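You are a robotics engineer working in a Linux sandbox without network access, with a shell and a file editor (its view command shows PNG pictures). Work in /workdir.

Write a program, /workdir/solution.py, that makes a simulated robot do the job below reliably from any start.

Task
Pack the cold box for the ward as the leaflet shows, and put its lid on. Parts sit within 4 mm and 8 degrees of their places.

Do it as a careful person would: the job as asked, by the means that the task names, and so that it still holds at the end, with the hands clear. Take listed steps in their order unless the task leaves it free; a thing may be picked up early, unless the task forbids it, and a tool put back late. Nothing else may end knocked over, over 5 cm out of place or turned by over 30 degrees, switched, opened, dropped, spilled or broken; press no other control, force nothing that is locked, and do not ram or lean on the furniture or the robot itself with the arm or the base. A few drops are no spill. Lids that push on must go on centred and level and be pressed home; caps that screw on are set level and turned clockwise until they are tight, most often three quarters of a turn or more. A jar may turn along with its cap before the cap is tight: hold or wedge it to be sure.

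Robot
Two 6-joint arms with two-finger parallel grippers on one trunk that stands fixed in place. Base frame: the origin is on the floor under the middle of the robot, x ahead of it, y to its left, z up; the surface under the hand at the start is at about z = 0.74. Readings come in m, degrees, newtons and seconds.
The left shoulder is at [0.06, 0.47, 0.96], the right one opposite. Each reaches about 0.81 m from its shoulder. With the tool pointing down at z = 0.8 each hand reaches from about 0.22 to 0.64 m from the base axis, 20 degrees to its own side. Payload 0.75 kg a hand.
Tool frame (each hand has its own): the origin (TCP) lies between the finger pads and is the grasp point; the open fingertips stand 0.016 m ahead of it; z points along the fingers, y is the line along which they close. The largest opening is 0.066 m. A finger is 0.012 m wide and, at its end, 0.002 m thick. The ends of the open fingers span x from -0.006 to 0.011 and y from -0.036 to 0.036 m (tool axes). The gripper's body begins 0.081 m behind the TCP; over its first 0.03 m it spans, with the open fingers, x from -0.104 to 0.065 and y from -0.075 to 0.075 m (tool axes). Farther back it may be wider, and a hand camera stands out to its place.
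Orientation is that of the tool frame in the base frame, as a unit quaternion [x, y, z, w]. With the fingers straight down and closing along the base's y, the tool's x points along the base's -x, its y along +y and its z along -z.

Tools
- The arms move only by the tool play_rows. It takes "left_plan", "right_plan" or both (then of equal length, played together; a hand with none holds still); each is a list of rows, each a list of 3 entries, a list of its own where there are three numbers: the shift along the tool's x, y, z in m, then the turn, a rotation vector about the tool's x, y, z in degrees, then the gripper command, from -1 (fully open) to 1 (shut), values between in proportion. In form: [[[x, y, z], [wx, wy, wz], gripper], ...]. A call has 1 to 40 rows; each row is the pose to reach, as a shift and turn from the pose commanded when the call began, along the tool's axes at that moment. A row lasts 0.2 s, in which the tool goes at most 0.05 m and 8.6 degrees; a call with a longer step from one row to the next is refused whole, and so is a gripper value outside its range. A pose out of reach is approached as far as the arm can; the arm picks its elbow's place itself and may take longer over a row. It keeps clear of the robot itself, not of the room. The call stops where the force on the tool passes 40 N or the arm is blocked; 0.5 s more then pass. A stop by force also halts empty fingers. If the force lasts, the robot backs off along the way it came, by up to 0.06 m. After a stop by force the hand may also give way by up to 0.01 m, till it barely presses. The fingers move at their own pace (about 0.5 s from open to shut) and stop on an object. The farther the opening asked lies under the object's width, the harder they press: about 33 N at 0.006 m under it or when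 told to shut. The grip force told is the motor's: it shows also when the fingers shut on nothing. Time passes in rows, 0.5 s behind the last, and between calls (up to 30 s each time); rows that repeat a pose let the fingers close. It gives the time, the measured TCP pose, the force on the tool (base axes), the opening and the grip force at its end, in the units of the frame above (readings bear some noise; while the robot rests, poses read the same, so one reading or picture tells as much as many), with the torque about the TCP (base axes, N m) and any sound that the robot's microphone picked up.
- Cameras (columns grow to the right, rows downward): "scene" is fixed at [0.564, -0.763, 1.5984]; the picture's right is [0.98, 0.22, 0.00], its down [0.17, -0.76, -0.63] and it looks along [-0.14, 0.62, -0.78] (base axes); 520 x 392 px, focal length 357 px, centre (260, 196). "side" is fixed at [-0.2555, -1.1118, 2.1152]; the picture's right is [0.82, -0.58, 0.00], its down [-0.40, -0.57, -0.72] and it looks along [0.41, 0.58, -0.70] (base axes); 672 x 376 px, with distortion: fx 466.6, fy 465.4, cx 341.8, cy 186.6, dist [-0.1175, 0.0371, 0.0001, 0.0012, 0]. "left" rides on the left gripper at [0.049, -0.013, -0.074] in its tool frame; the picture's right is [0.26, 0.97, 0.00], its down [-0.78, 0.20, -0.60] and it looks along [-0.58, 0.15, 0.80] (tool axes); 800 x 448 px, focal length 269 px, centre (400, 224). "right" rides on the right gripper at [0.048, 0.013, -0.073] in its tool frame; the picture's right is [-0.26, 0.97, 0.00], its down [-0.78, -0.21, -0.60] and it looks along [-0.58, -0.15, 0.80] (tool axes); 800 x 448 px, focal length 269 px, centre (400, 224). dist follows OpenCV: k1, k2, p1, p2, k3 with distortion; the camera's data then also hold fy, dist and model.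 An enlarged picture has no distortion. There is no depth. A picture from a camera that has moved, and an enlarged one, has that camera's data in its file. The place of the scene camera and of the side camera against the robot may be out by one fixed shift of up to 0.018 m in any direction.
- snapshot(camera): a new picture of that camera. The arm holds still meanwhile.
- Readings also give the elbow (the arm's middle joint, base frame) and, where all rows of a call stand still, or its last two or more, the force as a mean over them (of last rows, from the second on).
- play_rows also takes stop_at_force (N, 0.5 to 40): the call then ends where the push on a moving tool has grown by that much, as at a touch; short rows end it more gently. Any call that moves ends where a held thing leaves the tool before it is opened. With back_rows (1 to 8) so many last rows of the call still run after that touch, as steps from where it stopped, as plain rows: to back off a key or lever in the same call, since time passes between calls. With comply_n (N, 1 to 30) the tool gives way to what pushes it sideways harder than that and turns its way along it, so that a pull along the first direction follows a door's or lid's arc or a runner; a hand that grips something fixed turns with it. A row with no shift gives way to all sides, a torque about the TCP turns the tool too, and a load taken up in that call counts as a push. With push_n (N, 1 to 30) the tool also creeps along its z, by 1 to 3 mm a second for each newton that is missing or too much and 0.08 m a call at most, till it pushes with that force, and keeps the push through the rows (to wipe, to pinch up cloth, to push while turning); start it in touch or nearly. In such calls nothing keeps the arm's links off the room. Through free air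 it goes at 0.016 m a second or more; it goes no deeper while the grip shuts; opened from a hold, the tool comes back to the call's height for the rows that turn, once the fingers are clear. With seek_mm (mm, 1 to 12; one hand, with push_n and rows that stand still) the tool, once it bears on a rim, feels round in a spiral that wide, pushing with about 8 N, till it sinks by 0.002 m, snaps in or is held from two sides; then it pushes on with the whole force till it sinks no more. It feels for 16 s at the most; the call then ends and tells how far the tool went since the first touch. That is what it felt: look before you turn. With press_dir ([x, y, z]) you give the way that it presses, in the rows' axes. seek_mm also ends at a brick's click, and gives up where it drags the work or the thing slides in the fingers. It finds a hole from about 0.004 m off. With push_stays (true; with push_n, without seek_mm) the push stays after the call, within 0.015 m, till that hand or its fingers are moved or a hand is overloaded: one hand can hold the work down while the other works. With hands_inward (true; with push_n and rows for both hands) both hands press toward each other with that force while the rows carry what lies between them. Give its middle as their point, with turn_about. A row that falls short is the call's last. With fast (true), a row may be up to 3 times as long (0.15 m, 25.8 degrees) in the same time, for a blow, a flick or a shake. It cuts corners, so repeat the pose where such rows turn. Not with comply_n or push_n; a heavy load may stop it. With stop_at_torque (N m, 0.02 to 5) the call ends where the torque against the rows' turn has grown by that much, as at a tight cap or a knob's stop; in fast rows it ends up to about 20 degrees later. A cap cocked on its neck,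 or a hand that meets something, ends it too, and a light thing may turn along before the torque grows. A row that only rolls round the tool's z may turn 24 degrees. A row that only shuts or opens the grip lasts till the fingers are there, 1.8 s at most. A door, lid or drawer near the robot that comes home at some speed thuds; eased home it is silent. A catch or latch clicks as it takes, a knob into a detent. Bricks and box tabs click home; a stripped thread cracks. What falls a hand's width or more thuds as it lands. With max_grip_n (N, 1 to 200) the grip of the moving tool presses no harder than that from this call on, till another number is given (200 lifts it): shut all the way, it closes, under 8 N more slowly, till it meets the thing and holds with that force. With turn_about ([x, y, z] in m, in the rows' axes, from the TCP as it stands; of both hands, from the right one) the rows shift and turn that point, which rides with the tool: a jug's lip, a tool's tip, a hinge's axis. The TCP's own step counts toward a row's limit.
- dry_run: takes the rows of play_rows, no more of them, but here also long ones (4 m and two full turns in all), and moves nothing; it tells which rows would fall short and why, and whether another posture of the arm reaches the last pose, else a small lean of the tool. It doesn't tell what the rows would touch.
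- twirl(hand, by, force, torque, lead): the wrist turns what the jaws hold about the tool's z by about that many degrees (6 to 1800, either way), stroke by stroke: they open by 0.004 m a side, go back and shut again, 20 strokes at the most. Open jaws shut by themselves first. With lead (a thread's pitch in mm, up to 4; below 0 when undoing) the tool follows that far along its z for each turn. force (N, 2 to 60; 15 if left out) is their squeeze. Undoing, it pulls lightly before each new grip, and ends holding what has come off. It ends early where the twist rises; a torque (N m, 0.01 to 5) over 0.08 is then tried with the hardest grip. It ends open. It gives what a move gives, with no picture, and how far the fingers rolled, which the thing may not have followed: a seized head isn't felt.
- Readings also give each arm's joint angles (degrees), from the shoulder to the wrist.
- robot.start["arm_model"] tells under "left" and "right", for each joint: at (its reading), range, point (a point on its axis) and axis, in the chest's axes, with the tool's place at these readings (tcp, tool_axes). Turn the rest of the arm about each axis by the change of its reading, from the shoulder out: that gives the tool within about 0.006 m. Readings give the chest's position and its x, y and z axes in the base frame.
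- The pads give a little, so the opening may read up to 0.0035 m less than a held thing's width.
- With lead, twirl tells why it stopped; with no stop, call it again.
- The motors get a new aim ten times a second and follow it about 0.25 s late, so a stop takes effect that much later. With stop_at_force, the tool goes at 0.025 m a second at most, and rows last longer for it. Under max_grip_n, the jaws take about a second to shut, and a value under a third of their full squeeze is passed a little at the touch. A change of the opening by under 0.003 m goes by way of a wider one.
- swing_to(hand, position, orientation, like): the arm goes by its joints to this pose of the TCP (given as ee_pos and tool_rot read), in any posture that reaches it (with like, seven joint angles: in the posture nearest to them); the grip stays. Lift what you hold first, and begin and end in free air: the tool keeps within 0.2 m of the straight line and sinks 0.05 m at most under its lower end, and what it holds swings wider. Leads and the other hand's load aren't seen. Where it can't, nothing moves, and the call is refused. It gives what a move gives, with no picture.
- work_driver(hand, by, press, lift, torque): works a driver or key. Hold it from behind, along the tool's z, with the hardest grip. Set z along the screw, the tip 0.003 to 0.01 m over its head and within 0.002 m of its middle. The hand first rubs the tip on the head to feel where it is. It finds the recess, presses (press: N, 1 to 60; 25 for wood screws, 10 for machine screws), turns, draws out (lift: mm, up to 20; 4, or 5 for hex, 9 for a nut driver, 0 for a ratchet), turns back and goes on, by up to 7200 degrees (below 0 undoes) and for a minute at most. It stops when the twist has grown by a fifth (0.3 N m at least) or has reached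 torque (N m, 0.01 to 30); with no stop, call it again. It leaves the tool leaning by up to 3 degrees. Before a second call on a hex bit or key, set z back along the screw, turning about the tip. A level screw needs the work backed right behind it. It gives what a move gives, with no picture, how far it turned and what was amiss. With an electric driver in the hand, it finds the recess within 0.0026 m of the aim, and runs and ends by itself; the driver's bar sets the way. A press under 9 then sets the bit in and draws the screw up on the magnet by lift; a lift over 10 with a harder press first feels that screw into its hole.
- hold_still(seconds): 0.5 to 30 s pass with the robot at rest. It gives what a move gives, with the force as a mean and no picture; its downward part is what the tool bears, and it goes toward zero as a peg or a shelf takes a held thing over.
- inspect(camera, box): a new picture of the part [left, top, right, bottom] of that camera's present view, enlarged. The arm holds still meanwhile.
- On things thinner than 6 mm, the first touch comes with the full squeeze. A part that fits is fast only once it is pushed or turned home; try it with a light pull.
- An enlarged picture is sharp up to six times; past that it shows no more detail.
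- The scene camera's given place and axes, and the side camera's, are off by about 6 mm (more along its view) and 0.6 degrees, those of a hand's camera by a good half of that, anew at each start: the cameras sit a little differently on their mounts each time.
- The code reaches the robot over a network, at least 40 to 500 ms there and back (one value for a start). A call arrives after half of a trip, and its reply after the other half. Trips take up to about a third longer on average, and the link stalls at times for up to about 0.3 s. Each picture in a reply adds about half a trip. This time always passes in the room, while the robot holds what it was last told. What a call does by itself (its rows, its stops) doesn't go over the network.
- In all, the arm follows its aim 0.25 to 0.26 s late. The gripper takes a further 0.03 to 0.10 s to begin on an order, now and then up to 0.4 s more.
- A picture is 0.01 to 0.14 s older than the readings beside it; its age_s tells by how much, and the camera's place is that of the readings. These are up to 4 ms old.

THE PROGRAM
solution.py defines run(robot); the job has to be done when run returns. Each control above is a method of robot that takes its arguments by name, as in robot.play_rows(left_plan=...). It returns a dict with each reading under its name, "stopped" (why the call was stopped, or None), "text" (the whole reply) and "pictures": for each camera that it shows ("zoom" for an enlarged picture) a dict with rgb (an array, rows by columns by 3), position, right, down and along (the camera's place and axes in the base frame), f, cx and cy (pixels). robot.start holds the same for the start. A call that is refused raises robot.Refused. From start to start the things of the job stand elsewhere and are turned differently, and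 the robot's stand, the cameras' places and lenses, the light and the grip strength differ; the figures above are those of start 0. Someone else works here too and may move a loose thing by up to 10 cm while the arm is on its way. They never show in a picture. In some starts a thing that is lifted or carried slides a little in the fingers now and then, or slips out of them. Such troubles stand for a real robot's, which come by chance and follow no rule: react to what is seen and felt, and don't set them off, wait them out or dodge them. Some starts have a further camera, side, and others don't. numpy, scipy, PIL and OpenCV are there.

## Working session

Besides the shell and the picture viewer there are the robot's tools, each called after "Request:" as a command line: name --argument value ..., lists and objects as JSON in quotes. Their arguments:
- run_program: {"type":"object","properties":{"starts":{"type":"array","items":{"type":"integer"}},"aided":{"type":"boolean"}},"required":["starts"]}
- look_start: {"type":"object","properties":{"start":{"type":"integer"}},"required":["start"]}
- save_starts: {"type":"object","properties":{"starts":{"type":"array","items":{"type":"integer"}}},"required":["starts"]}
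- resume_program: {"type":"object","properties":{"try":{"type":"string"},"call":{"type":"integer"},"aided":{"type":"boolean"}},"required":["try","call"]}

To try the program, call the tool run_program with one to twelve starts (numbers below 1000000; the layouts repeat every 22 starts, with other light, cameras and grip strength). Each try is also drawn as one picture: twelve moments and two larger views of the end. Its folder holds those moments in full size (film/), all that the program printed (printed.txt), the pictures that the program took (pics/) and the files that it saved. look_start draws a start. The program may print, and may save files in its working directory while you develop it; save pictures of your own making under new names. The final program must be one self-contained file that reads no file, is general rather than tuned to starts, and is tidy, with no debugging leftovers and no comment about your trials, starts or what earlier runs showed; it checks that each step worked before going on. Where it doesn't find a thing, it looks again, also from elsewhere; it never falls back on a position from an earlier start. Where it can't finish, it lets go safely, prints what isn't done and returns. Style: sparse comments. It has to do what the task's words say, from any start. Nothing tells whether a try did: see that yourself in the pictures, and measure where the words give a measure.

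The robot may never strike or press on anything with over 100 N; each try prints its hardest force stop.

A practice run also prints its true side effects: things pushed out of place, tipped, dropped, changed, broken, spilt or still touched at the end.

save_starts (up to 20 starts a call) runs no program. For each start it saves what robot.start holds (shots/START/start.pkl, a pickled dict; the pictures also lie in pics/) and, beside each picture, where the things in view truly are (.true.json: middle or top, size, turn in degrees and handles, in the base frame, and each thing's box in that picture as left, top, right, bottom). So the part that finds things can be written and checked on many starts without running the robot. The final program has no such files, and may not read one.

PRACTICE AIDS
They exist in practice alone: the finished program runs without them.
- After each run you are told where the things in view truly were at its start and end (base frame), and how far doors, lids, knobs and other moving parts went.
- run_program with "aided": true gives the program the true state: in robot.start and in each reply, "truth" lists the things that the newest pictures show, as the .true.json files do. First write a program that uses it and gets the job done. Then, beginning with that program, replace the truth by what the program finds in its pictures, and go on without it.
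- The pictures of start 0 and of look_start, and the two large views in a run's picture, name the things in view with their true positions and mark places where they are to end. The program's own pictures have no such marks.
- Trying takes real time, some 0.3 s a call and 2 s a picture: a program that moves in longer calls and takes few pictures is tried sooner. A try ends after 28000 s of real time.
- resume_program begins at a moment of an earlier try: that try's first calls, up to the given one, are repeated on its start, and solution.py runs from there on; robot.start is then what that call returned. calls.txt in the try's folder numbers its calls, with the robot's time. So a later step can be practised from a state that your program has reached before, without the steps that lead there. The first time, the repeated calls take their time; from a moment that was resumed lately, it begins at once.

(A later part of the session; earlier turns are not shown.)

View /workdir/view/a.png

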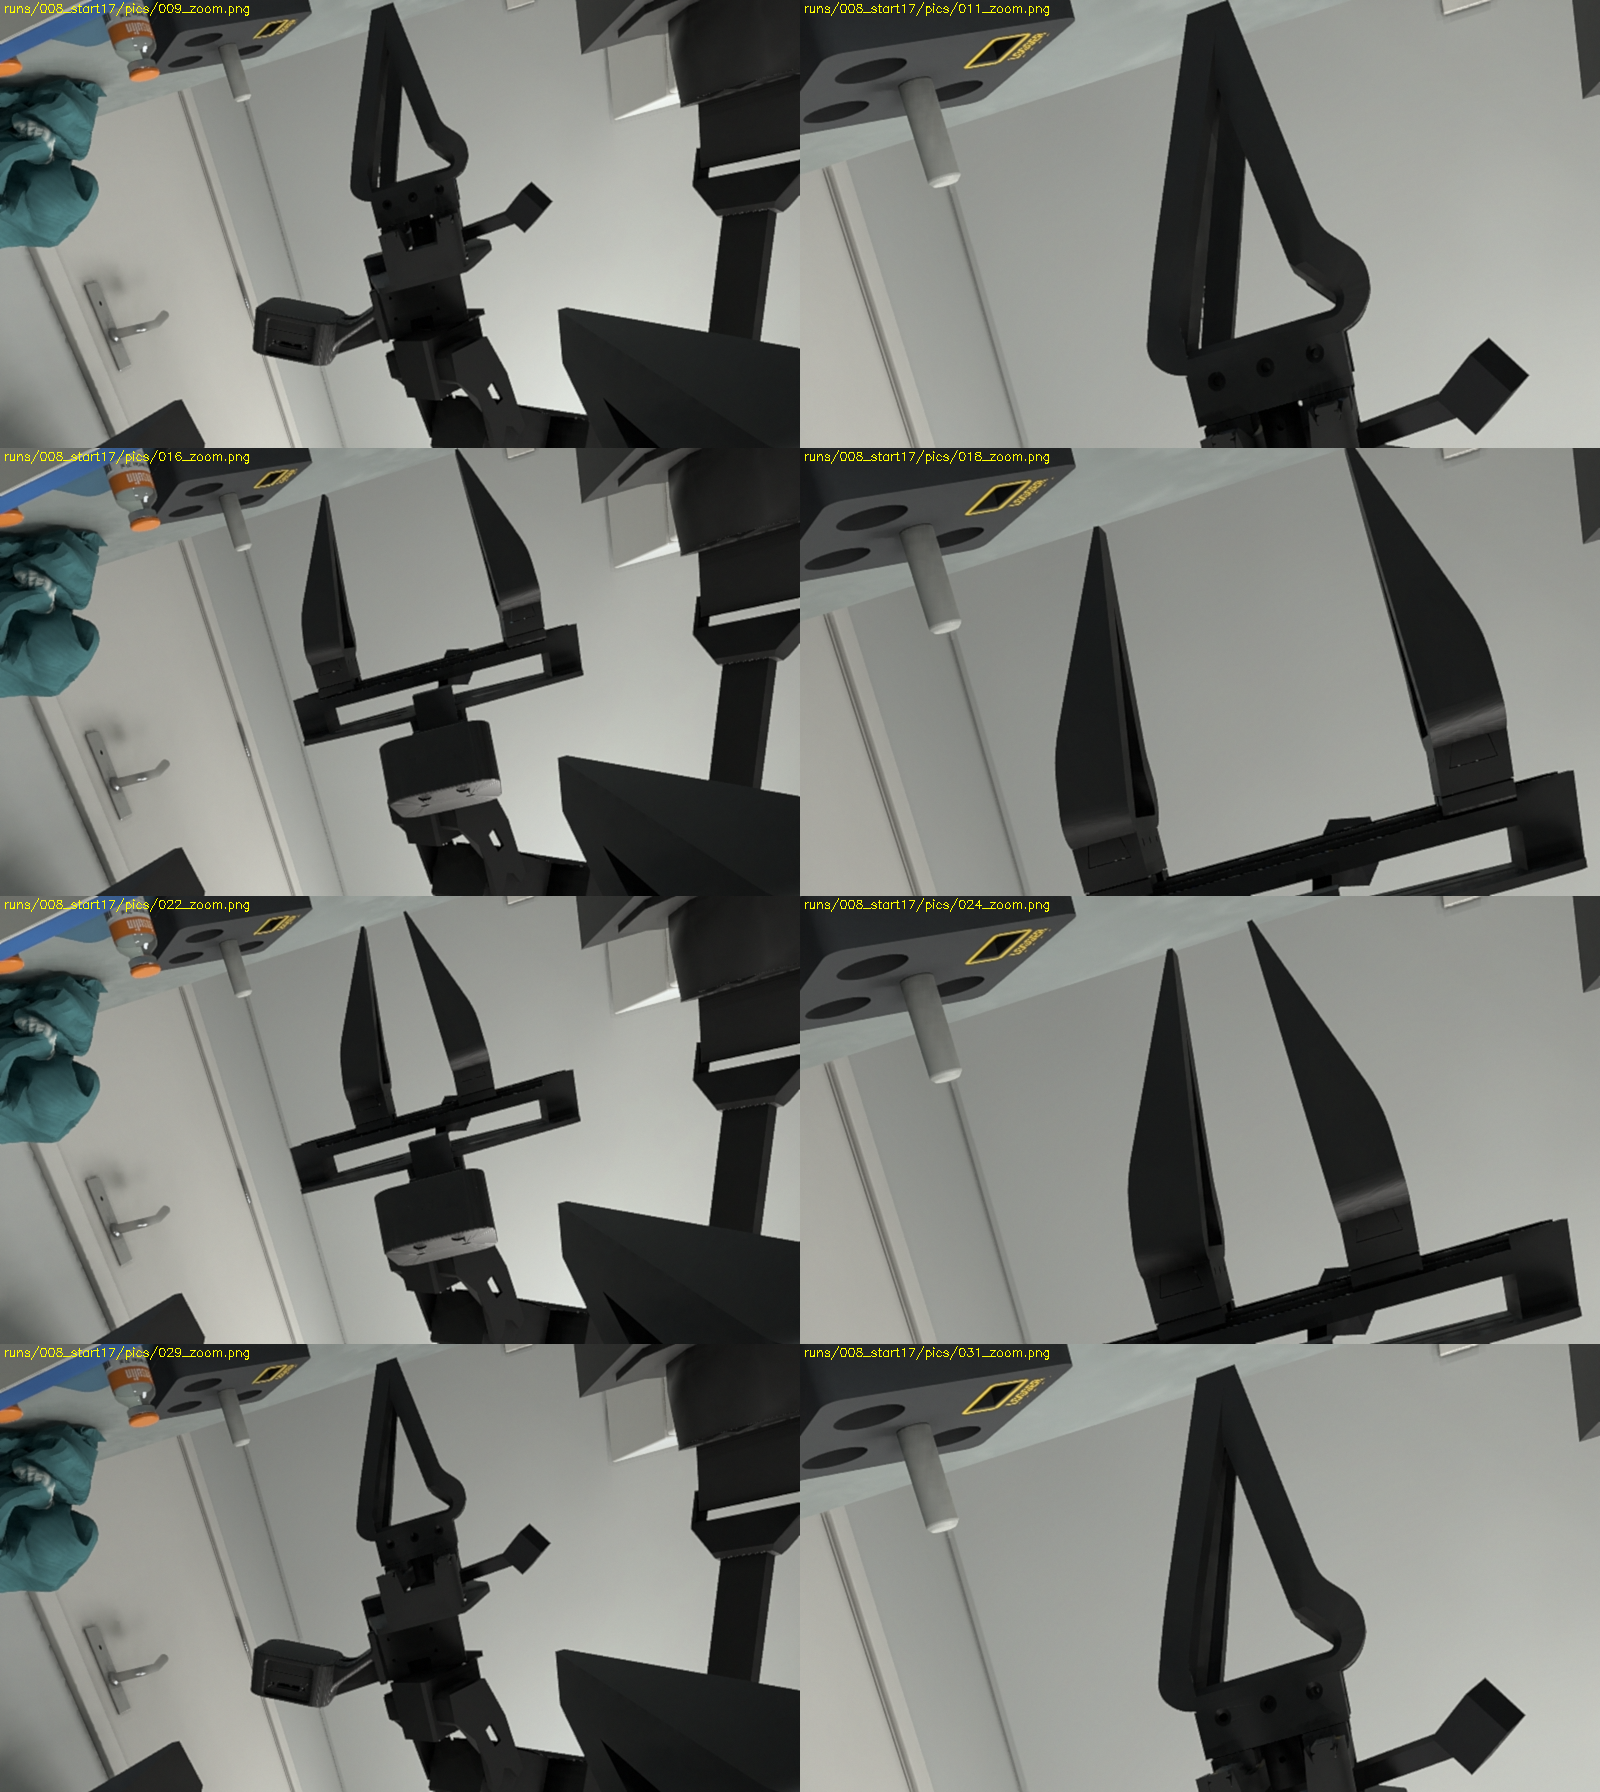

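```bash
cd /workdir; cat > tools/rect.py <<'E'
import numpy as np,cv2,pickle
from scipy.spatial.transform import Rotation as Rot
def proj(p,X):
    d=X-p['position']; z=d@p['along']
    return np.stack([p['cx']+p['f']*(d@p['right'])/z,p['cy']+p['f']*(d@p['down'])/z],-1)
def rect(p,O,a,b,ra,rb,res,grid=.01):
    A,B=np.meshgrid(np.arange(ra[0],ra[1],res),np.arange(rb[0],rb[1],res))
    u=proj(p,O+A[...,None]*a+B[...,None]*b).astype('f4')-.5
    im=cv2.remap(p['rgb'][...,::-1].copy(),u[...,0],u[...,1],cv2.INTER_CUBIC)
    ov=im.copy()
    for x in np.arange(np.ceil(ra[0]/grid),ra[1]/grid):
        c=int(round((x*grid-ra[0])/res)); cv2.line(ov,(c,0),(c,9999),(0,0,255) if x==0 else (0,255,255),1); cv2.putText(im,'%d'%round(x*grid*1000),(c+1,10),0,.33,(255,0,255))
    for y in np.arange(np.ceil(rb[0]/grid),rb[1]/grid):
        c=int(round((y*grid-rb[0])/res)); cv2.line(ov,(0,c),(9999,c),(0,0,255) if y==0 else (0,255,255),1); cv2.putText(im,'%d'%round(y*grid*1000),(1,c-1),0,.33,(255,0,255))
    return cv2.addWeighted(im,.75,ov,.25,0)
def pics(run): return [e for e in pickle.load(open(f'runs/{run}/log.pkl','rb')) if e['kind']=='pic']
E
python3 - <<'E'
import sys; sys.path.insert(0,'tools')
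from rect import *
P=[e for e in pics('008_start17') if e['pic']['f']>300 and e['cam']=='right']
out=[]
for e,ax,off in((P[6],0,-.012),(P[4],1,0)):
    s=e['state'];O=np.array(s['left_ee_pos']);R=Rot.from_quat(s['left_tool_rot']).as_matrix()
    out.append(rect(e['pic'],O+R[:,1]*off,R[:,ax],R[:,2],(-.12,.1),(-.2,.04),.00028))
cv2.imwrite('view/a.png',np.hstack(out))
E
```

```text
(no output)
```

View /workdir/view/a.png

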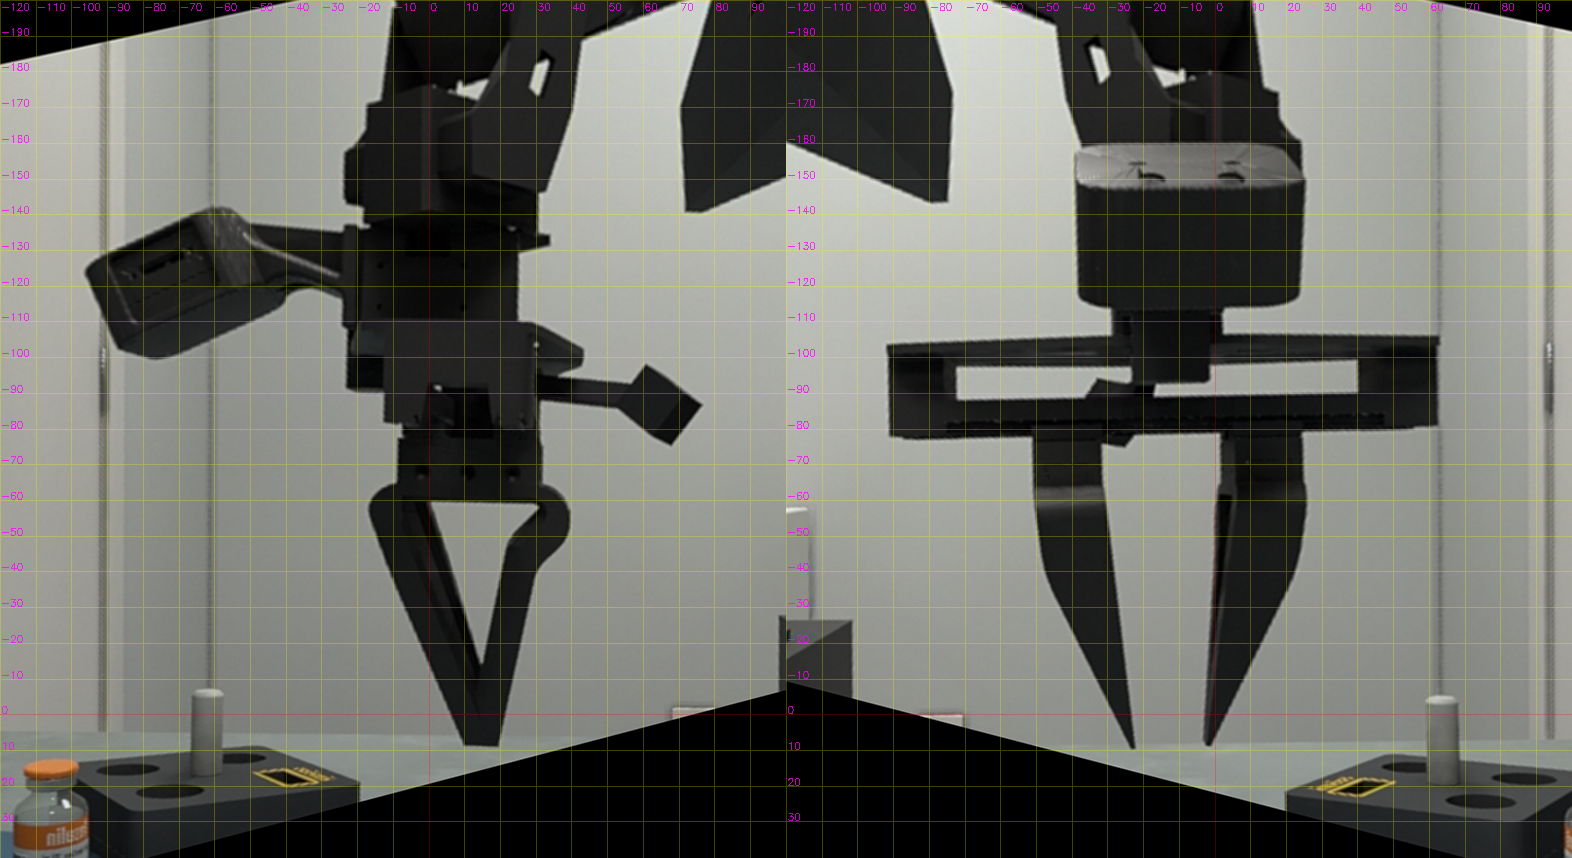

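```bash
cd /workdir; cat > tools/chist.py <<'E'
import cv2,numpy as np,pickle,json
def wb(rgb):
    x=rgb[::4,::4].reshape(-1,3).astype('f4')+6; L=np.log(x); c=np.stack([L[:,0]-L[:,1],L[:,2]-L[:,1]],1)
    ok=(x.max(1)>90)&(x.max(1)<245)&(np.abs(c).max(1)<.25); m=np.median(c[ok],0)
    return m
out=[]
for cams in (['scene'],['left','right']):
    S=np.zeros((700,900,3));N=np.zeros((700,900));ms=[]
    for s in range(40):
        st=pickle.load(open(f'shots/{s}/start.pkl','rb'))
        for c in cams:
            rgb=st['pictures'][c]['rgb']; m=wb(rgb); ms.append(m)
            im=cv2.GaussianBlur(rgb,(0,0),.7).astype('f4'); g=np.abs(cv2.Laplacian(im,cv2.CV_32F)).sum(2)+np.abs(cv2.Sobel(im,cv2.CV_32F,1,0)).sum(2)/4+np.abs(cv2.Sobel(im,cv2.CV_32F,0,1)).sum(2)/4
            x=im[g<40]; L=np.log(x+6); u=L[:,0]-L[:,1]-m[0]; v=L[:,2]-L[:,1]-m[1]
            i=np.clip(((u+1.5)*330).astype(int),0,899); j=np.clip(((.9-v)*280).astype(int),0,699)
            np.add.at(S,(j,i),x); np.add.at(N,(j,i),1)
    ms=np.array(ms); print(ms.mean(0),ms.std(0),ms.min(0),ms.max(0))
    S=cv2.blur(S,(3,3));N=cv2.blur(N,(3,3))
    a=np.clip(np.log1p(N)/3,0,1)[...,None]; im=(S/np.maximum(N,1e-6)[...,None]*a+255*(1-a)).astype('u1')[...,::-1].copy()
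    for u in np.arange(-1.4,1.3,.2): x=int((u+1.5)*330); cv2.line(im,(x,0),(x,699),(200,200,200)); cv2.putText(im,'%.1f'%u,(x,12),0,.4,0)
    for v in np.arange(-1.6,.9,.2): y=int((.9-v)*280); cv2.line(im,(0,y),(899,y),(200,200,200)); cv2.putText(im,'%.1f'%v,(0,y),0,.4,0)
    out.append(im)
cv2.imwrite('view/a.png',np.hstack(out))
E
python3 tools/chist.py
```

```text
[ 0.01478971 -0.04908716] [0.02590026 0.03483066] [-0.05448818 -0.13264418] [0.06385136 0.00975609]
[-0.00260799 -0.05085047] [0.03062651 0.03381472] [-0.09592009 -0.12883282] [0.07038069 0.03096199]
```

View /workdir/view/a.png

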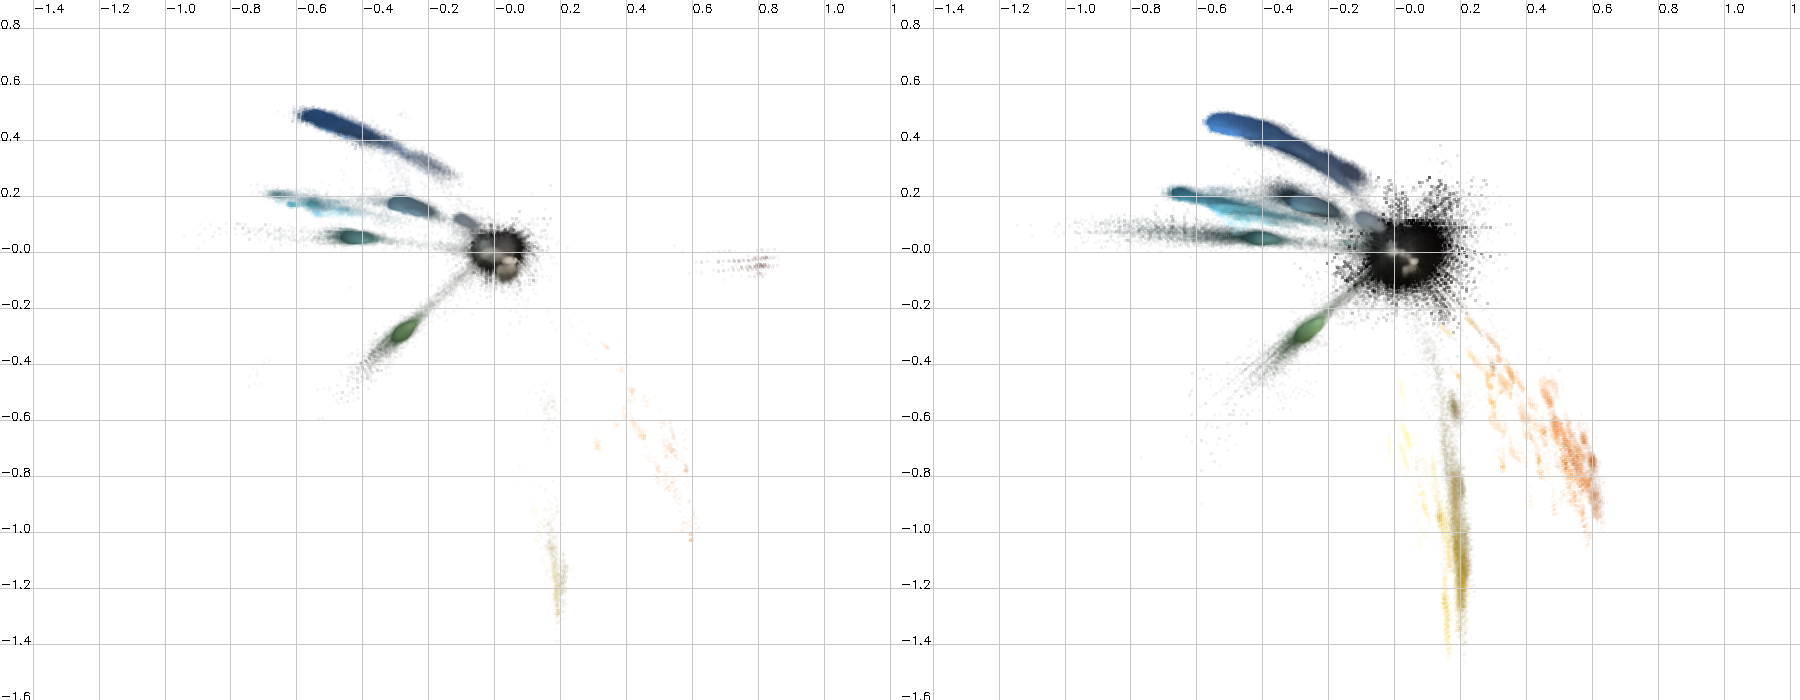

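```bash
mkdir -p /workdir/src; cd /workdir; cat > src/a_geom.py <<'E'
"""Packs the cold box as its leaflet shows: cool packs, insert, vials, logger, lid."""
import itertools

import cv2
import numpy as np
from scipy.spatial import ConvexHull
from scipy.spatial.transform import Rotation

TABLE = 0.74
UP = np.array([0.0, 0.0, 1.0])
norm = np.linalg.norm


# ---------------------------------------------------------------- geometry

def pose(p=(0, 0, 0), R=None):
    T = np.eye(4)
    T[:3, 3] = p
    if R is not None:
        T[:3, :3] = R
    return T


def rot(axis, deg):
    c, s = np.cos(np.radians(deg)), np.sin(np.radians(deg))
    i, j = {"x": (1, 2), "y": (2, 0), "z": (0, 1)}[axis]
    T = np.eye(4)
    T[i, i] = T[j, j] = c
    T[j, i], T[i, j] = s, -s
    return T


def at(x, y, z, yaw=0.0):
    return pose((x, y, z)) @ rot("z", yaw)


def inv(T):
    return pose(-T[:3, :3].T @ T[:3, 3], T[:3, :3].T)


def xf(T, P):
    return np.asarray(P) @ T[:3, :3].T + T[:3, 3]


def expm(w):
    return cv2.Rodrigues(np.asarray(w, float))[0]


def logm(R):
    return Rotation.from_matrix(R).as_rotvec()


def shifted(T, d):
    return pose(T[:3, 3] + d, T[:3, :3])


def raised(T, dz):
    return shifted(T, dz * UP)


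def blend(A, B, t):
    return pose(A[:3, 3] + t * (B[:3, 3] - A[:3, 3]), expm(t * logm(B[:3, :3] @ A[:3, :3].T)) @ A[:3, :3])


def gap(A, B):
    """Distance in m and angle in degrees between two poses."""
    return norm(A[:3, 3] - B[:3, 3]), np.degrees(norm(logm(A[:3, :3] @ B[:3, :3].T)))


def yaw_of(T):
    return np.degrees(np.arctan2(T[1, 0] - T[0, 1], T[0, 0] + T[1, 1]))


def tilt_of(T):
    return np.degrees(np.arccos(np.clip(T[2, 2], -1, 1)))


def wrap(deg):
    return (deg + 180) % 360 - 180


def unit(v):
    return v / np.maximum(norm(v, axis=-1, keepdims=True), 1e-12)


def ring(r, z, n=40, x=0.0, y=0.0):
    a = np.arange(n) * 2 * np.pi / n
    return np.stack([x + r * np.cos(a), y + r * np.sin(a), np.full(n, z)], 1)


def rounded(hx, hy, r, z, x=0.0, y=0.0, n=5):
    out = []
    for k, (sx, sy) in enumerate([(1, 1), (-1, 1), (-1, -1), (1, -1)]):
        a = np.radians(90 * k + np.linspace(0, 90, n))
        out.append(np.stack([x + sx * (hx - r) + r * np.cos(a), y + sy * (hy - r) + r * np.sin(a), np.full(n, z)], 1))
    return np.vstack(out)


def corners(lo, hi):
    return np.array(list(itertools.product(*zip(lo, hi))), float)


def filleted(hx, hy, z0, z1, r, fillet):
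    layers = []
    for a in np.radians([0, 30, 60, 90]):
        inset, rise = fillet * (1 - np.sin(a)), fillet * (1 - np.cos(a))
        layers += [rounded(hx - inset, hy - inset, max(r - inset, 1e-5), z) for z in (z0 + rise, z1 - rise)]
    return np.vstack(layers)


def planes(P):
    """Half-spaces n.x + d <= 0 of the convex hull of the points."""
    return np.unique(ConvexHull(P).equations.round(6), axis=0)


def block(lo, hi):
    return planes(corners(lo, hi))


def drum(r, z0, z1):
    return planes(np.vstack([ring(r, z0, 12), ring(r, z1, 12)]))


def moved(T, solids, grow=0.0):
    M = inv(T)
    return [S @ M - [0, 0, 0, grow] for S in solids]


def hidden(eye, P, solids, skip=0.0015):
    """Whether the sight line from the eye to each point passes through a solid."""
    out = np.zeros(len(P), bool)
    D = P - eye
    end = 1 - skip / norm(D, axis=1)
    for S in solids:
        a, b = S[:, :3] @ eye + S[:, 3], D @ S[:, :3].T
        t = -a / np.where(np.abs(b) < 1e-12, 1e-12, b)
        enter = np.maximum(np.where(b < 0, t, 0).max(1), 0)
        leave = np.minimum(np.where(b >= 0, t, 1).min(1), end)
        out |= enter < leave
    return out
E
cat > src/b_vision.py <<'E'


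# ---------------------------------------------------------------- pictures

# Each colour is a stretch in the plane of log(R/G) and log(B/G), with its width.
COLOURS = {
    "blue": ((-0.12, 0.29), (-0.62, 0.52), 0.065),
    "cyan": ((-0.30, 0.10), (-0.72, 0.22), 0.035),
    "board": ((-0.19, 0.15), (-0.33, 0.21), 0.035),
    "teal": ((-0.33, 0.045), (-1.0, 0.08), 0.035),
    "green": ((-0.18, -0.19), (-0.45, -0.48), 0.06),
    "yellow": ((0.07, -0.45), (0.18, -1.5), 0.09),
    "orange": ((0.27, -0.36), (0.62, -0.9), 0.09),
    "grey": ((-0.02, 0.02), (0.05, -0.04), 0.07),
}
SHADES = {"foam": (0.0, 0.8), "black": (0.0, 0.42), "white": (0.55, 9.0)}


def chroma(rgb):
    L = np.log(rgb + 6.0)
    return L[..., 0] - L[..., 1], L[..., 2] - L[..., 1]


def white_point(rgb):
    """Tint and brightness of the grey surfaces in a picture."""
    x = rgb[::4, ::4].reshape(-1, 3).astype(np.float32)
    c = np.stack(chroma(x), 1)
    ok = (x.max(1) > 90) & (x.max(1) < 245) & (np.abs(c).max(1) < 0.25)
    if ok.sum() < 50:
        return np.array([0.0, -0.05, 150.0])
    return np.append(np.median(c[ok], 0), np.median(x[ok, 1]))


class View:
    def __init__(self, pic, T=None, white=None, blockers=()):
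        self.rgb = np.asarray(pic["rgb"], np.float32)
        self.f, self.c = pic["f"], np.array([pic["cx"], pic["cy"]]) - 0.5
        self.T = camera_pose(pic) if T is None else T
        self.white = white_point(self.rgb) if white is None else white
        self.blockers = list(blockers)
        self.size = np.array(self.rgb.shape[1::-1])
        self.smooth = cv2.GaussianBlur(self.rgb, (0, 0), 0.7)
        self.maps = {}

    @property
    def eye(self):
        return self.T[:3, 3]

    def project(self, P):
        Q = (np.asarray(P) - self.eye) @ self.T[:3, :3]
        return self.c + self.f * Q[..., :2] / np.maximum(Q[..., 2:], 1e-3)

    def depth(self, P):
        return (np.asarray(P) - self.eye) @ self.T[:3, 2]

    def rays(self, uv):
        d = (np.asarray(uv, float) - self.c) / self.f
        return np.concatenate([d, np.ones_like(d[..., :1])], -1) @ self.T[:3, :3].T

    def on_plane(self, uv, z):
        d = self.rays(uv)
        return self.eye + d * (z - self.eye[2]) / np.minimum(d[..., 2:], -1e-3)

    def inside(self, P, margin=3):
        uv = self.project(P)
        return (self.depth(P) > 0.02) & ((uv > margin) & (uv < self.size - 1 - margin)).all(-1)

    def sees(self, P, others=()):
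        return self.inside(P) & ~hidden(self.eye, P, self.blockers + list(others))

    def likeness(self, rgb, name):
        if "|" in name:
            return np.max([self.likeness(rgb, n) for n in name.split("|")], 0)
        u, v = chroma(rgb)
        a, b, width = COLOURS.get(name, COLOURS["grey"])
        u, v, du, dv = u - self.white[0] - a[0], v - self.white[1] - a[1], b[0] - a[0], b[1] - a[1]
        t = np.clip((u * du + v * dv) / (du * du + dv * dv), 0, 1)
        light = rgb.max(-1) / self.white[2]
        if name in SHADES:
            width = width + 3.0 / (rgb[..., 1] + 6)
        p = np.exp(-((u - t * du) ** 2 + (v - t * dv) ** 2) / (2 * width ** 2))
        lo, hi = SHADES.get(name, (0.2, 9.0))
        return p * np.clip((light - lo) / 0.1 + 1, 0, 1) * np.clip((hi - light) / 0.1, 0, 1)

    def colour(self, name):
        if name not in self.maps:
            self.maps[name] = self.likeness(self.smooth, name).astype(np.float32)
        return self.maps[name]


def camera_pose(pic):
    U, _, V = np.linalg.svd(np.stack([pic["right"], pic["down"], pic["along"]], 1))
    return pose(pic["position"], U @ V)


def sample(image, uv):
    uv = np.asarray(uv, np.float32)
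    flat = uv.reshape(-1, uv.shape[-2], 2)
    out = cv2.remap(image, flat, None, cv2.INTER_LINEAR, borderMode=cv2.BORDER_REPLICATE)
    return out.reshape(uv.shape[:-1] + image.shape[2:])


# ---------------------------------------------------------------- fitting shapes to edges

class Edge:
    """The outline of a convex part, or a closed curve on a face (counter-clockwise about its normal)."""

    def __init__(self, points, inner, outer=None, normal=None, line=False, weight=1.0):
        self.points, self.inner, self.outer = np.asarray(points, float), inner, outer
        self.normal = None if normal is None else np.broadcast_to(np.asarray(normal, float), self.points.shape)
        self.line, self.weight = line, weight

    def samples(self, view, T, spacing):
        """Points in the part's frame, their pixels and the outward normals in the picture."""
        W = xf(T, self.points)
        uv = view.project(W)
        if self.normal is None:
            order = cv2.convexHull(uv.astype(np.float32), returnPoints=False).ravel()[::-1]
        else:
            order = np.arange(len(W))
        after = np.roll(order, -1)
        run = np.concatenate([[0], np.cumsum(np.minimum(norm(uv[after] - uv[order], axis=1), 1500))])
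        count = int(np.clip(run[-1] / spacing, 12, 220))
        s = (np.arange(count) + 0.5) * run[-1] / count
        k = np.clip(np.searchsorted(run, s) - 1, 0, len(order) - 1)
        t = ((s - run[k]) / np.maximum(run[k + 1] - run[k], 1e-9))[:, None]
        A, B = self.points[order[k]], self.points[after[k]]
        P = A + t * (B - A)
        d = unit(uv[after[k]] - uv[order[k]])
        ok = (view.depth(W[order[k]]) > 0.005) & (view.depth(W[after[k]]) > 0.005)
        if self.normal is not None:
            facing = (unit(view.eye - xf(T, P)) * (self.normal[order[k]] @ T[:3, :3].T)).sum(1)
            ok &= facing > 0.15
        return P[ok], view.project(xf(T, P[ok])), np.stack([-d[ok, 1], d[ok, 0]], 1)


class Shape:
    def __init__(self, edges, solids, centre):
        self.edges, self.solids, self.centre = edges, solids, np.asarray(centre, float)


def find_steps(view, edge, uv, n, reach):
    """Offset along each normal at which the picture shows this edge, and how clearly."""
    s = np.arange(-reach - 4, reach + 5.0)
    C = sample(view.smooth, uv[:, None] + s[:, None] * n[:, None])
    if edge.line:
        u, v = chroma(C)
        y = cv2.GaussianBlur((C[..., 0] + C[..., 1] - 2 * C[..., 2]) / 2, (0, 0), 1.0, sigmaY=1e-3)
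        peak = y[:, 3:-3]
        score = np.clip(peak[:, 1:-1] / 40, 0, 1) * np.clip((view.white[1] - v[:, 4:-4]) / 0.3, 0, 1)
    else:
        peak = norm(C[:, 4:-2] - C[:, 2:-4], axis=2)
        like = view.likeness(C, edge.inner)
        inner, outer = np.maximum(like[:, 2:-6], like[:, :-8]), like[:, 8:]
        match = inner * (view.likeness(C[:, 8:], edge.outer) if edge.outer else 1 - 0.9 * outer)
        score = np.sqrt(np.clip(peak[:, 1:-1] / (0.25 * C[:, 4:-4].mean(2) + 8), 0, 1)) * match
    a, b, c = peak[:, :-2], peak[:, 1:-1], peak[:, 2:]
    score = score * ((b >= a) & (b > c))
    rank = score * np.sqrt(b / (b.max(1, keepdims=True) + 1e-6)) * np.exp(-0.5 * (s[4:-4] / (0.9 * reach)) ** 2)
    i, j = np.arange(len(uv)), np.nan_to_num(rank).argmax(1)
    a, b, c = a[i, j], b[i, j], c[i, j]
    return s[4 + j] + 0.5 * (a - c) / np.minimum(a - 2 * b + c, -1e-6), score[i, j]


def measure(view, shape, T, reach, others=(), spacing=4):
    """Visible edge points of a shape, where the picture shows them, their normals and weights."""
    solids = moved(T, shape.solids, -0.0006) + list(others)
    out = []
    for edge in shape.edges:
        P, uv, n = edge.samples(view, T, spacing)
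        ok = view.sees(xf(T, P), solids)
        if ok.any():
            offset, score = find_steps(view, edge, uv[ok], n[ok], reach)
            out.append((P[ok], uv[ok] + offset[:, None] * n[ok], n[ok], np.where(score > 0.2, edge.weight, 0.0)))
    if not out:
        return np.zeros((0, 3)), np.zeros((0, 2)), np.zeros((0, 2)), np.zeros(0)
    return tuple(np.concatenate(x) for x in zip(*out))


class Fit:
    def __init__(self, T, count, share, info):
        self.T, self.count, self.share, self.info = T, count, share, info

    def good(self, share=0.5, count=25):
        return self.share >= share and self.count >= count


def spread(shift, height, tilt, yaw):
    """Information matrix of a pose that is known within so many m and degrees."""
    return np.diag(1 / np.array([shift, shift, height, *np.radians([tilt, tilt, yaw])]) ** 2)


def fit(views, shape, T, info, others=(), reaches=(12, 8, 5, 3, 3), prior=None):
    """Pose of a shape that suits its edges in the views and a prior belief."""
    prior = T if prior is None else prior
    count, share, H = 0, 0.0, info
    for reach in reaches:
        found = [(v,) + measure(v, shape, T, reach, others) for v in views]
        for _ in range(4):
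            centre = xf(T, shape.centre)
            e = np.concatenate([centre - xf(prior, shape.centre), logm(T[:3, :3] @ prior[:3, :3].T)])
            H, g, count, total = info.copy(), -info @ e, 0, 0
            for view, P, target, n, w in found:
                W = xf(T, P)
                uv = view.project(W)
                r = (n * (target - uv)).sum(1)
                dz = -(n * (uv - view.c)).sum(1, keepdims=True)
                G = np.hstack([n * view.f, dz]) @ view.T[:3, :3].T / view.depth(W)[:, None]
                J = np.hstack([G, np.cross(W - centre, G)])
                k = w / (1 + (r / (0.3 * reach)) ** 2) ** 2 / (0.5 * reach) ** 2
                H, g = H + (J.T * k) @ J, g + J.T @ (k * r)
                count, total = count + int(((np.abs(r) < 1.3) & (w > 0)).sum()), total + len(r)
            d = np.linalg.solve(H, g)
            R = expm(d[3:]) @ T[:3, :3]
            T = pose(centre + d[:3] - R @ shape.centre, R)
            share = count / max(total, 1)
    return Fit(T, count, share, H - info)
E
cat > tools/dbg.py <<'E'
import sys,glob,pickle,json,os
sys.path.insert(0,'/workdir/tools')
exec(''.join(open(f).read() for f in sorted(glob.glob('/workdir/src/*.py'))))
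np.set_printoptions(precision=4,suppress=True,linewidth=170)
def draw(view,items,scale=1,others=(),crop=None):
    im=cv2.resize(view.rgb[...,::-1].astype('u1'),None,fx=scale,fy=scale,interpolation=cv2.INTER_CUBIC)
    for shape,T in items:
        P,t,n,w=measure(view,shape,T,3,others); uv=view.project(xf(T,P)); r=np.abs((n*(t-uv)).sum(1))
        for q,ww,rr in zip((uv+.5)*scale-.5,w,r):
            cv2.circle(im,(int(q[0]*16),int(q[1]*16)),14,(0,255,0) if ww>0 and rr<1.3 else (0,0,255),-1,cv2.LINE_AA,4)
    if crop: im=im[crop[1]*scale:crop[3]*scale,crop[0]*scale:crop[2]*scale]
    return im
def tile(ims,cols,out='/workdir/view/a.png',scale=1):
    ims=[cv2.resize(i,None,fx=scale,fy=scale,interpolation=cv2.INTER_AREA) if scale!=1 else i for i in ims]
    h=max(i.shape[0] for i in ims);w=max(i.shape[1] for i in ims); S=np.zeros(((len(ims)+cols-1)//cols*h,cols*w,3),np.uint8)
    for k,i in enumerate(ims): S[k//cols*h:k//cols*h+i.shape[0],k%cols*w:k%cols*w+i.shape[1]]=i
    cv2.imwrite(out,S)
def logpics(run): return [e for e in pickle.load(open(glob.glob(f'/workdir/runs/{run}*/log.pkl')[0],'rb')) if e['kind']=='pic']
def vrect(view,T,ra,rb,res,grid=.005,ax=(0,1)):
    from rect import rect
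    p={'rgb':view.rgb.astype('u1'),'f':view.f,'cx':view.c[0]+.5,'cy':view.c[1]+.5,'position':view.eye,'right':view.T[:3,0],'down':view.T[:3,1],'along':view.T[:3,2]}
    return rect(p,T[:3,3],T[:3,ax[0]],T[:3,ax[1]],ra,rb,res,grid)
def tcp(s,h): return pose(s[h+'_ee_pos'],Rotation.from_quat(s[h+'_tool_rot']).as_matrix())
def shapefit(make,x0,data,sig,rounds=(5,3,3,3),info=None):
    """alternate pose fits and shape updates; data: list of [view,T]"""
    x=np.array(x0,float); info=spread(.02,.02,5,5) if info is None else info
    for reach in rounds:
        sh=make(x); Js=[];rs=[]
        for i,(v,T) in enumerate(data):
            F=fit([v],sh,T,info,reaches=(reach,)); T=F.T; data[i][1]=T
            solids=moved(T,sh.solids,-.0006); rows=[]
            pert=[make(x+1e-5*np.eye(len(x))[k]) for k in range(len(x))]
            for ie,e in enumerate(sh.edges):
                P,uv,n=e.samples(v,T,3); ok=v.sees(xf(T,P),solids)
                if not ok.any(): continue
                P,uv,n=P[ok],uv[ok],n[ok]; r,sc=find_steps(v,e,uv,n,reach)
                W=xf(T,P); G=np.hstack([n*v.f,-(n*(uv-v.c)).sum(1,keepdims=True)])@v.T[:3,:3].T/v.depth(W)[:,None]
                J=np.hstack([G,np.cross(W-xf(T,sh.centre),G)])
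                if e.normal is None: order=cv2.convexHull(v.project(xf(T,e.points)).astype('f4'),returnPoints=False).ravel()
                else: order=np.arange(len(e.points))
                A=e.points[order];Bb=e.points[np.roll(order,-1)];d=Bb-A
                t=np.clip(((P[:,None]-A)*d).sum(2)/np.maximum((d*d).sum(1),1e-14),0,1); k=norm(A+t[...,None]*d-P[:,None],axis=2).argmin(1); t=t[np.arange(len(P)),k][:,None]
                S=[]
                for p in pert:
                    dp=(p.edges[ie].points-e.points)/1e-5; dP=dp[order[k]]*(1-t)+dp[np.roll(order,-1)[k]]*t
                    S.append((G*(dP@T[:3,:3].T)).sum(1))
                w=(sc>.2)/(1+(r/(.3*reach))**2)
                rows.append(np.hstack([J,np.array(S).T,r[:,None]])*w[:,None])
            M=np.vstack(rows); Jp=M[:,:6]; M=M[:,6:]
            M=M-Jp@np.linalg.solve(Jp.T@Jp+info,Jp.T@M); Js.append(M)
        M=np.vstack(Js); H=M[:,:-1].T@M[:,:-1]+np.diag(1/np.array(sig)**2)
        x=x+np.linalg.solve(H,M[:,:-1].T@M[:,-1]+(np.array(x0)-x)/np.array(sig)**2)
        print(np.round(x*1e3,2),'rms %.2f'%np.sqrt((M[:,-1]**2).mean()))
    print('sd',np.round(np.sqrt(np.diag(np.linalg.inv(H)))*1e3,2))
    return x
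E
cat > tools/t1.py <<'E'
exec(open('/workdir/tools/dbg.py').read())
def mk(x):
    ix,iy,r=x
    walls=[block((-.106,-.06,0),(-.09,.06,.1)),block((.09,-.06,0),(.106,.06,.1)),block((-.09,-.076,0),(.09,-.06,.1)),block((-.09,.06,0),(.09,.076,.1))]
    return Shape([Edge(np.vstack([rounded(.106,.076,r,0),rounded(.106,.076,r,.1)]),'blue','grey|board|white'),Edge(rounded(ix,iy,.0002,.1),'white','blue',UP)],walls,(0,0,.1))
P=logpics('006');B=at(.41,.018,.74,-3)
data=[];ims=[]
for e in P:
    v=View(e['pic']); sh=mk([.09,.06,.012])
    F=fit([v],sh,B,spread(.02,.02,5,5),reaches=(25,16,12,8,5,3,3)); data.append([v,F.T])
x=shapefit(mk,[.09,.06,.012],data,[.005]*3); sh=mk(x)
for e,(v,T) in zip(P,data):
    F=fit([v],sh,T,spread(.02,.02,5,5),reaches=(3,3)); h=e['cam']
    Tr=tcp(e['state'],h); Tt=B@inv(F.T)@Tr
    print(h,F.count,'%.2f'%F.share,'dp',np.round((Tt[:3,3]-Tr[:3,3])*1e3,1),'dw',np.round(np.degrees(logm(Tt[:3,:3]@Tr[:3,:3].T)),1),'tool',np.round(np.degrees(logm(Tr[:3,:3].T@Tt[:3,:3])),1),np.round(e['state'][h+'_joint angles']).astype(int)[[0,1,3,4,5,6]])
    ims.append(draw(v,[(sh,F.T)]))
tile(ims[:12],3,scale=.8)
E
time python3 tools/t1.py
```

```text
[90.94 60.19 14.03] rms 0.38
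[91.45 60.13 14.21] rms 0.22
[91.8  60.08 14.14] rms 0.20
[91.95 60.06 14.09] rms 0.19
sd [0.04 0.03 0.11]
left 303 0.90 dp [ 7.3  7.7 -5.3] dw [ 2.3 -0.9  3.5] tool [-2.3 -0.9 -3.5] [61 34 53  0 93 61]
left 318 0.81 dp [ 9.  -1.1 -4. ] dw [ 3.6 -1.   3.3] tool [-3.1  2.1 -3.2] [53 28 69  0 83  3]
left 282 0.72 dp [ 8.3 -4.1 -3.7] dw [ 3.1 -0.8  3.3] tool [-0.8  3.1 -3.3] [ 47  33  61   0  86 -43]
left 220 0.52 dp [ 5.3 16.9  1.5] dw [-2.   1.2  3.9] tool [ 0.8  2.3 -3.9] [ 60  59  18   0 103 100]
left 289 0.85 dp [ 8.9 -0.7 -2.8] dw [1.8 0.4 2.6] tool [-1.9  1.6 -2. ] [ 53   7 108  -2  40   5]
left 332 0.81 dp [ 6.9  6.4 -6.1] dw [ 2.3 -1.7  3.7] tool [-1.6  0.7 -4.3] [ 52  57  18   1 122   2]
left 289 0.69 dp [ 1.9 -8.3 -2.4] dw [ 4.2 -1.   3.9] tool [ 2.6  3.5 -4. ] [ 46  54  26   0 100 -94]
left 309 0.80 dp [ 9.8  6.7 -4.1] dw [ 1.1 -0.6  3.1] tool [-2.  -0.2 -2.7] [ 64  20  93 -13  57  51]
left 313 0.80 dp [ 9.3 -1.1 -3.8] dw [ 3.6 -1.   3.3] tool [-3.   2.2 -3.3] [53 28 69  0 83  2]
left 300 0.89 dp [ 7.3  7.6 -5.1] dw [ 2.3 -0.9  3.5] tool [-2.3 -0.9 -3.5] [61 34 53  0 93 61]
left 190 0.57 dp [ 7.3  8.  -5.3] dw [ 2.2 -0.9  3.5] tool [-2.2 -0.9 -3.5] [61 34 53  0 93 61]
left 228 0.68 dp [ 7.4  7.7 -5.4] dw [ 2.2 -0.9  3.7] tool [-2.2 -0.9 -3.7] [61 34 53  0 93 61]
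left 262 0.78 dp [ 7.5  7.4 -5.5] dw [ 2.3 -0.8  3.7] tool [-2.3 -0.9 -3.7] [61 34 53  0 92 61]
right 263 0.81 dp [ 1.  -5.1  7.2] dw [-3.4  0.4 -2.9] tool [3.5 0.4 2.9] [ 63  45  33   0 102  63]
right 260 0.72 dp [-1.4 -5.4  8.3] dw [-4.6  0.5 -2.5] tool [2.6 3.8 2.5] [55 35 58  0 88  5]
right 269 0.75 dp [ 0.3 -8.8  9.6] dw [-4.6  0.9 -2.6] tool [-0.9  4.6  2.6] [ 49  40  48   0  92 -41]
right 261 0.72 dp [-5.7 -9.2  5.4] dw [-3.1 -0.3 -3. ] tool [3.  0.5 3. ] [ 57  60  14   0 107  42]
right 274 0.81 dp [-2.5 -7.6  2.7] dw [-3.8  1.6 -1.8] tool [1.9 3.9 1.1] [ 57  12 102  -4  42   9]
right 279 0.76 dp [ -4.2 -13.3   7.8] dw [-3.6  0.6 -3. ] tool [1.3 3.1 3.3] [ 55  57  16   1 117   5]
right 262 0.68 dp [-2.5 -7.4 17.6] dw [-3.8 -0.7 -3.1] tool [1.5 3.2 3.4] [ 54  60  12  -1 116 -17]
right 297 0.80 dp [ 0.1 -7.9  5.5] dw [-2.7  0.3 -2.5] tool [3.  1.2 1.7] [ 66  26  84 -12  61  52]
right 257 0.71 dp [-1.4 -5.4  8. ] dw [-4.6  0.5 -2.5] tool [2.6 3.8 2.5] [55 35 57  0 88  5]
right 263 0.82 dp [ 1.4 -5.2  7.2] dw [-3.5  0.4 -2.9] tool [3.5 0.4 2.9] [ 63  45  33   0 102  63]
right 185 0.57 dp [ 1.  -5.3  7.5] dw [-3.4  0.3 -2.8] tool [3.5 0.3 2.8] [ 63  46  33   0 101  63]
right 235 0.73 dp [ 1.2 -5.3  7.1] dw [-3.3  0.3 -2.9] tool [3.3 0.3 2.8] [ 63  46  33   0 102  63]
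right 251 0.78 dp [ 1.4 -5.1  7.1] dw [-3.4  0.4 -2.9] tool [3.4 0.4 2.9] [ 63  46  33   0 102  63]
real	0m2.839s
user	0m2.597s
sys	0m0.371s
```

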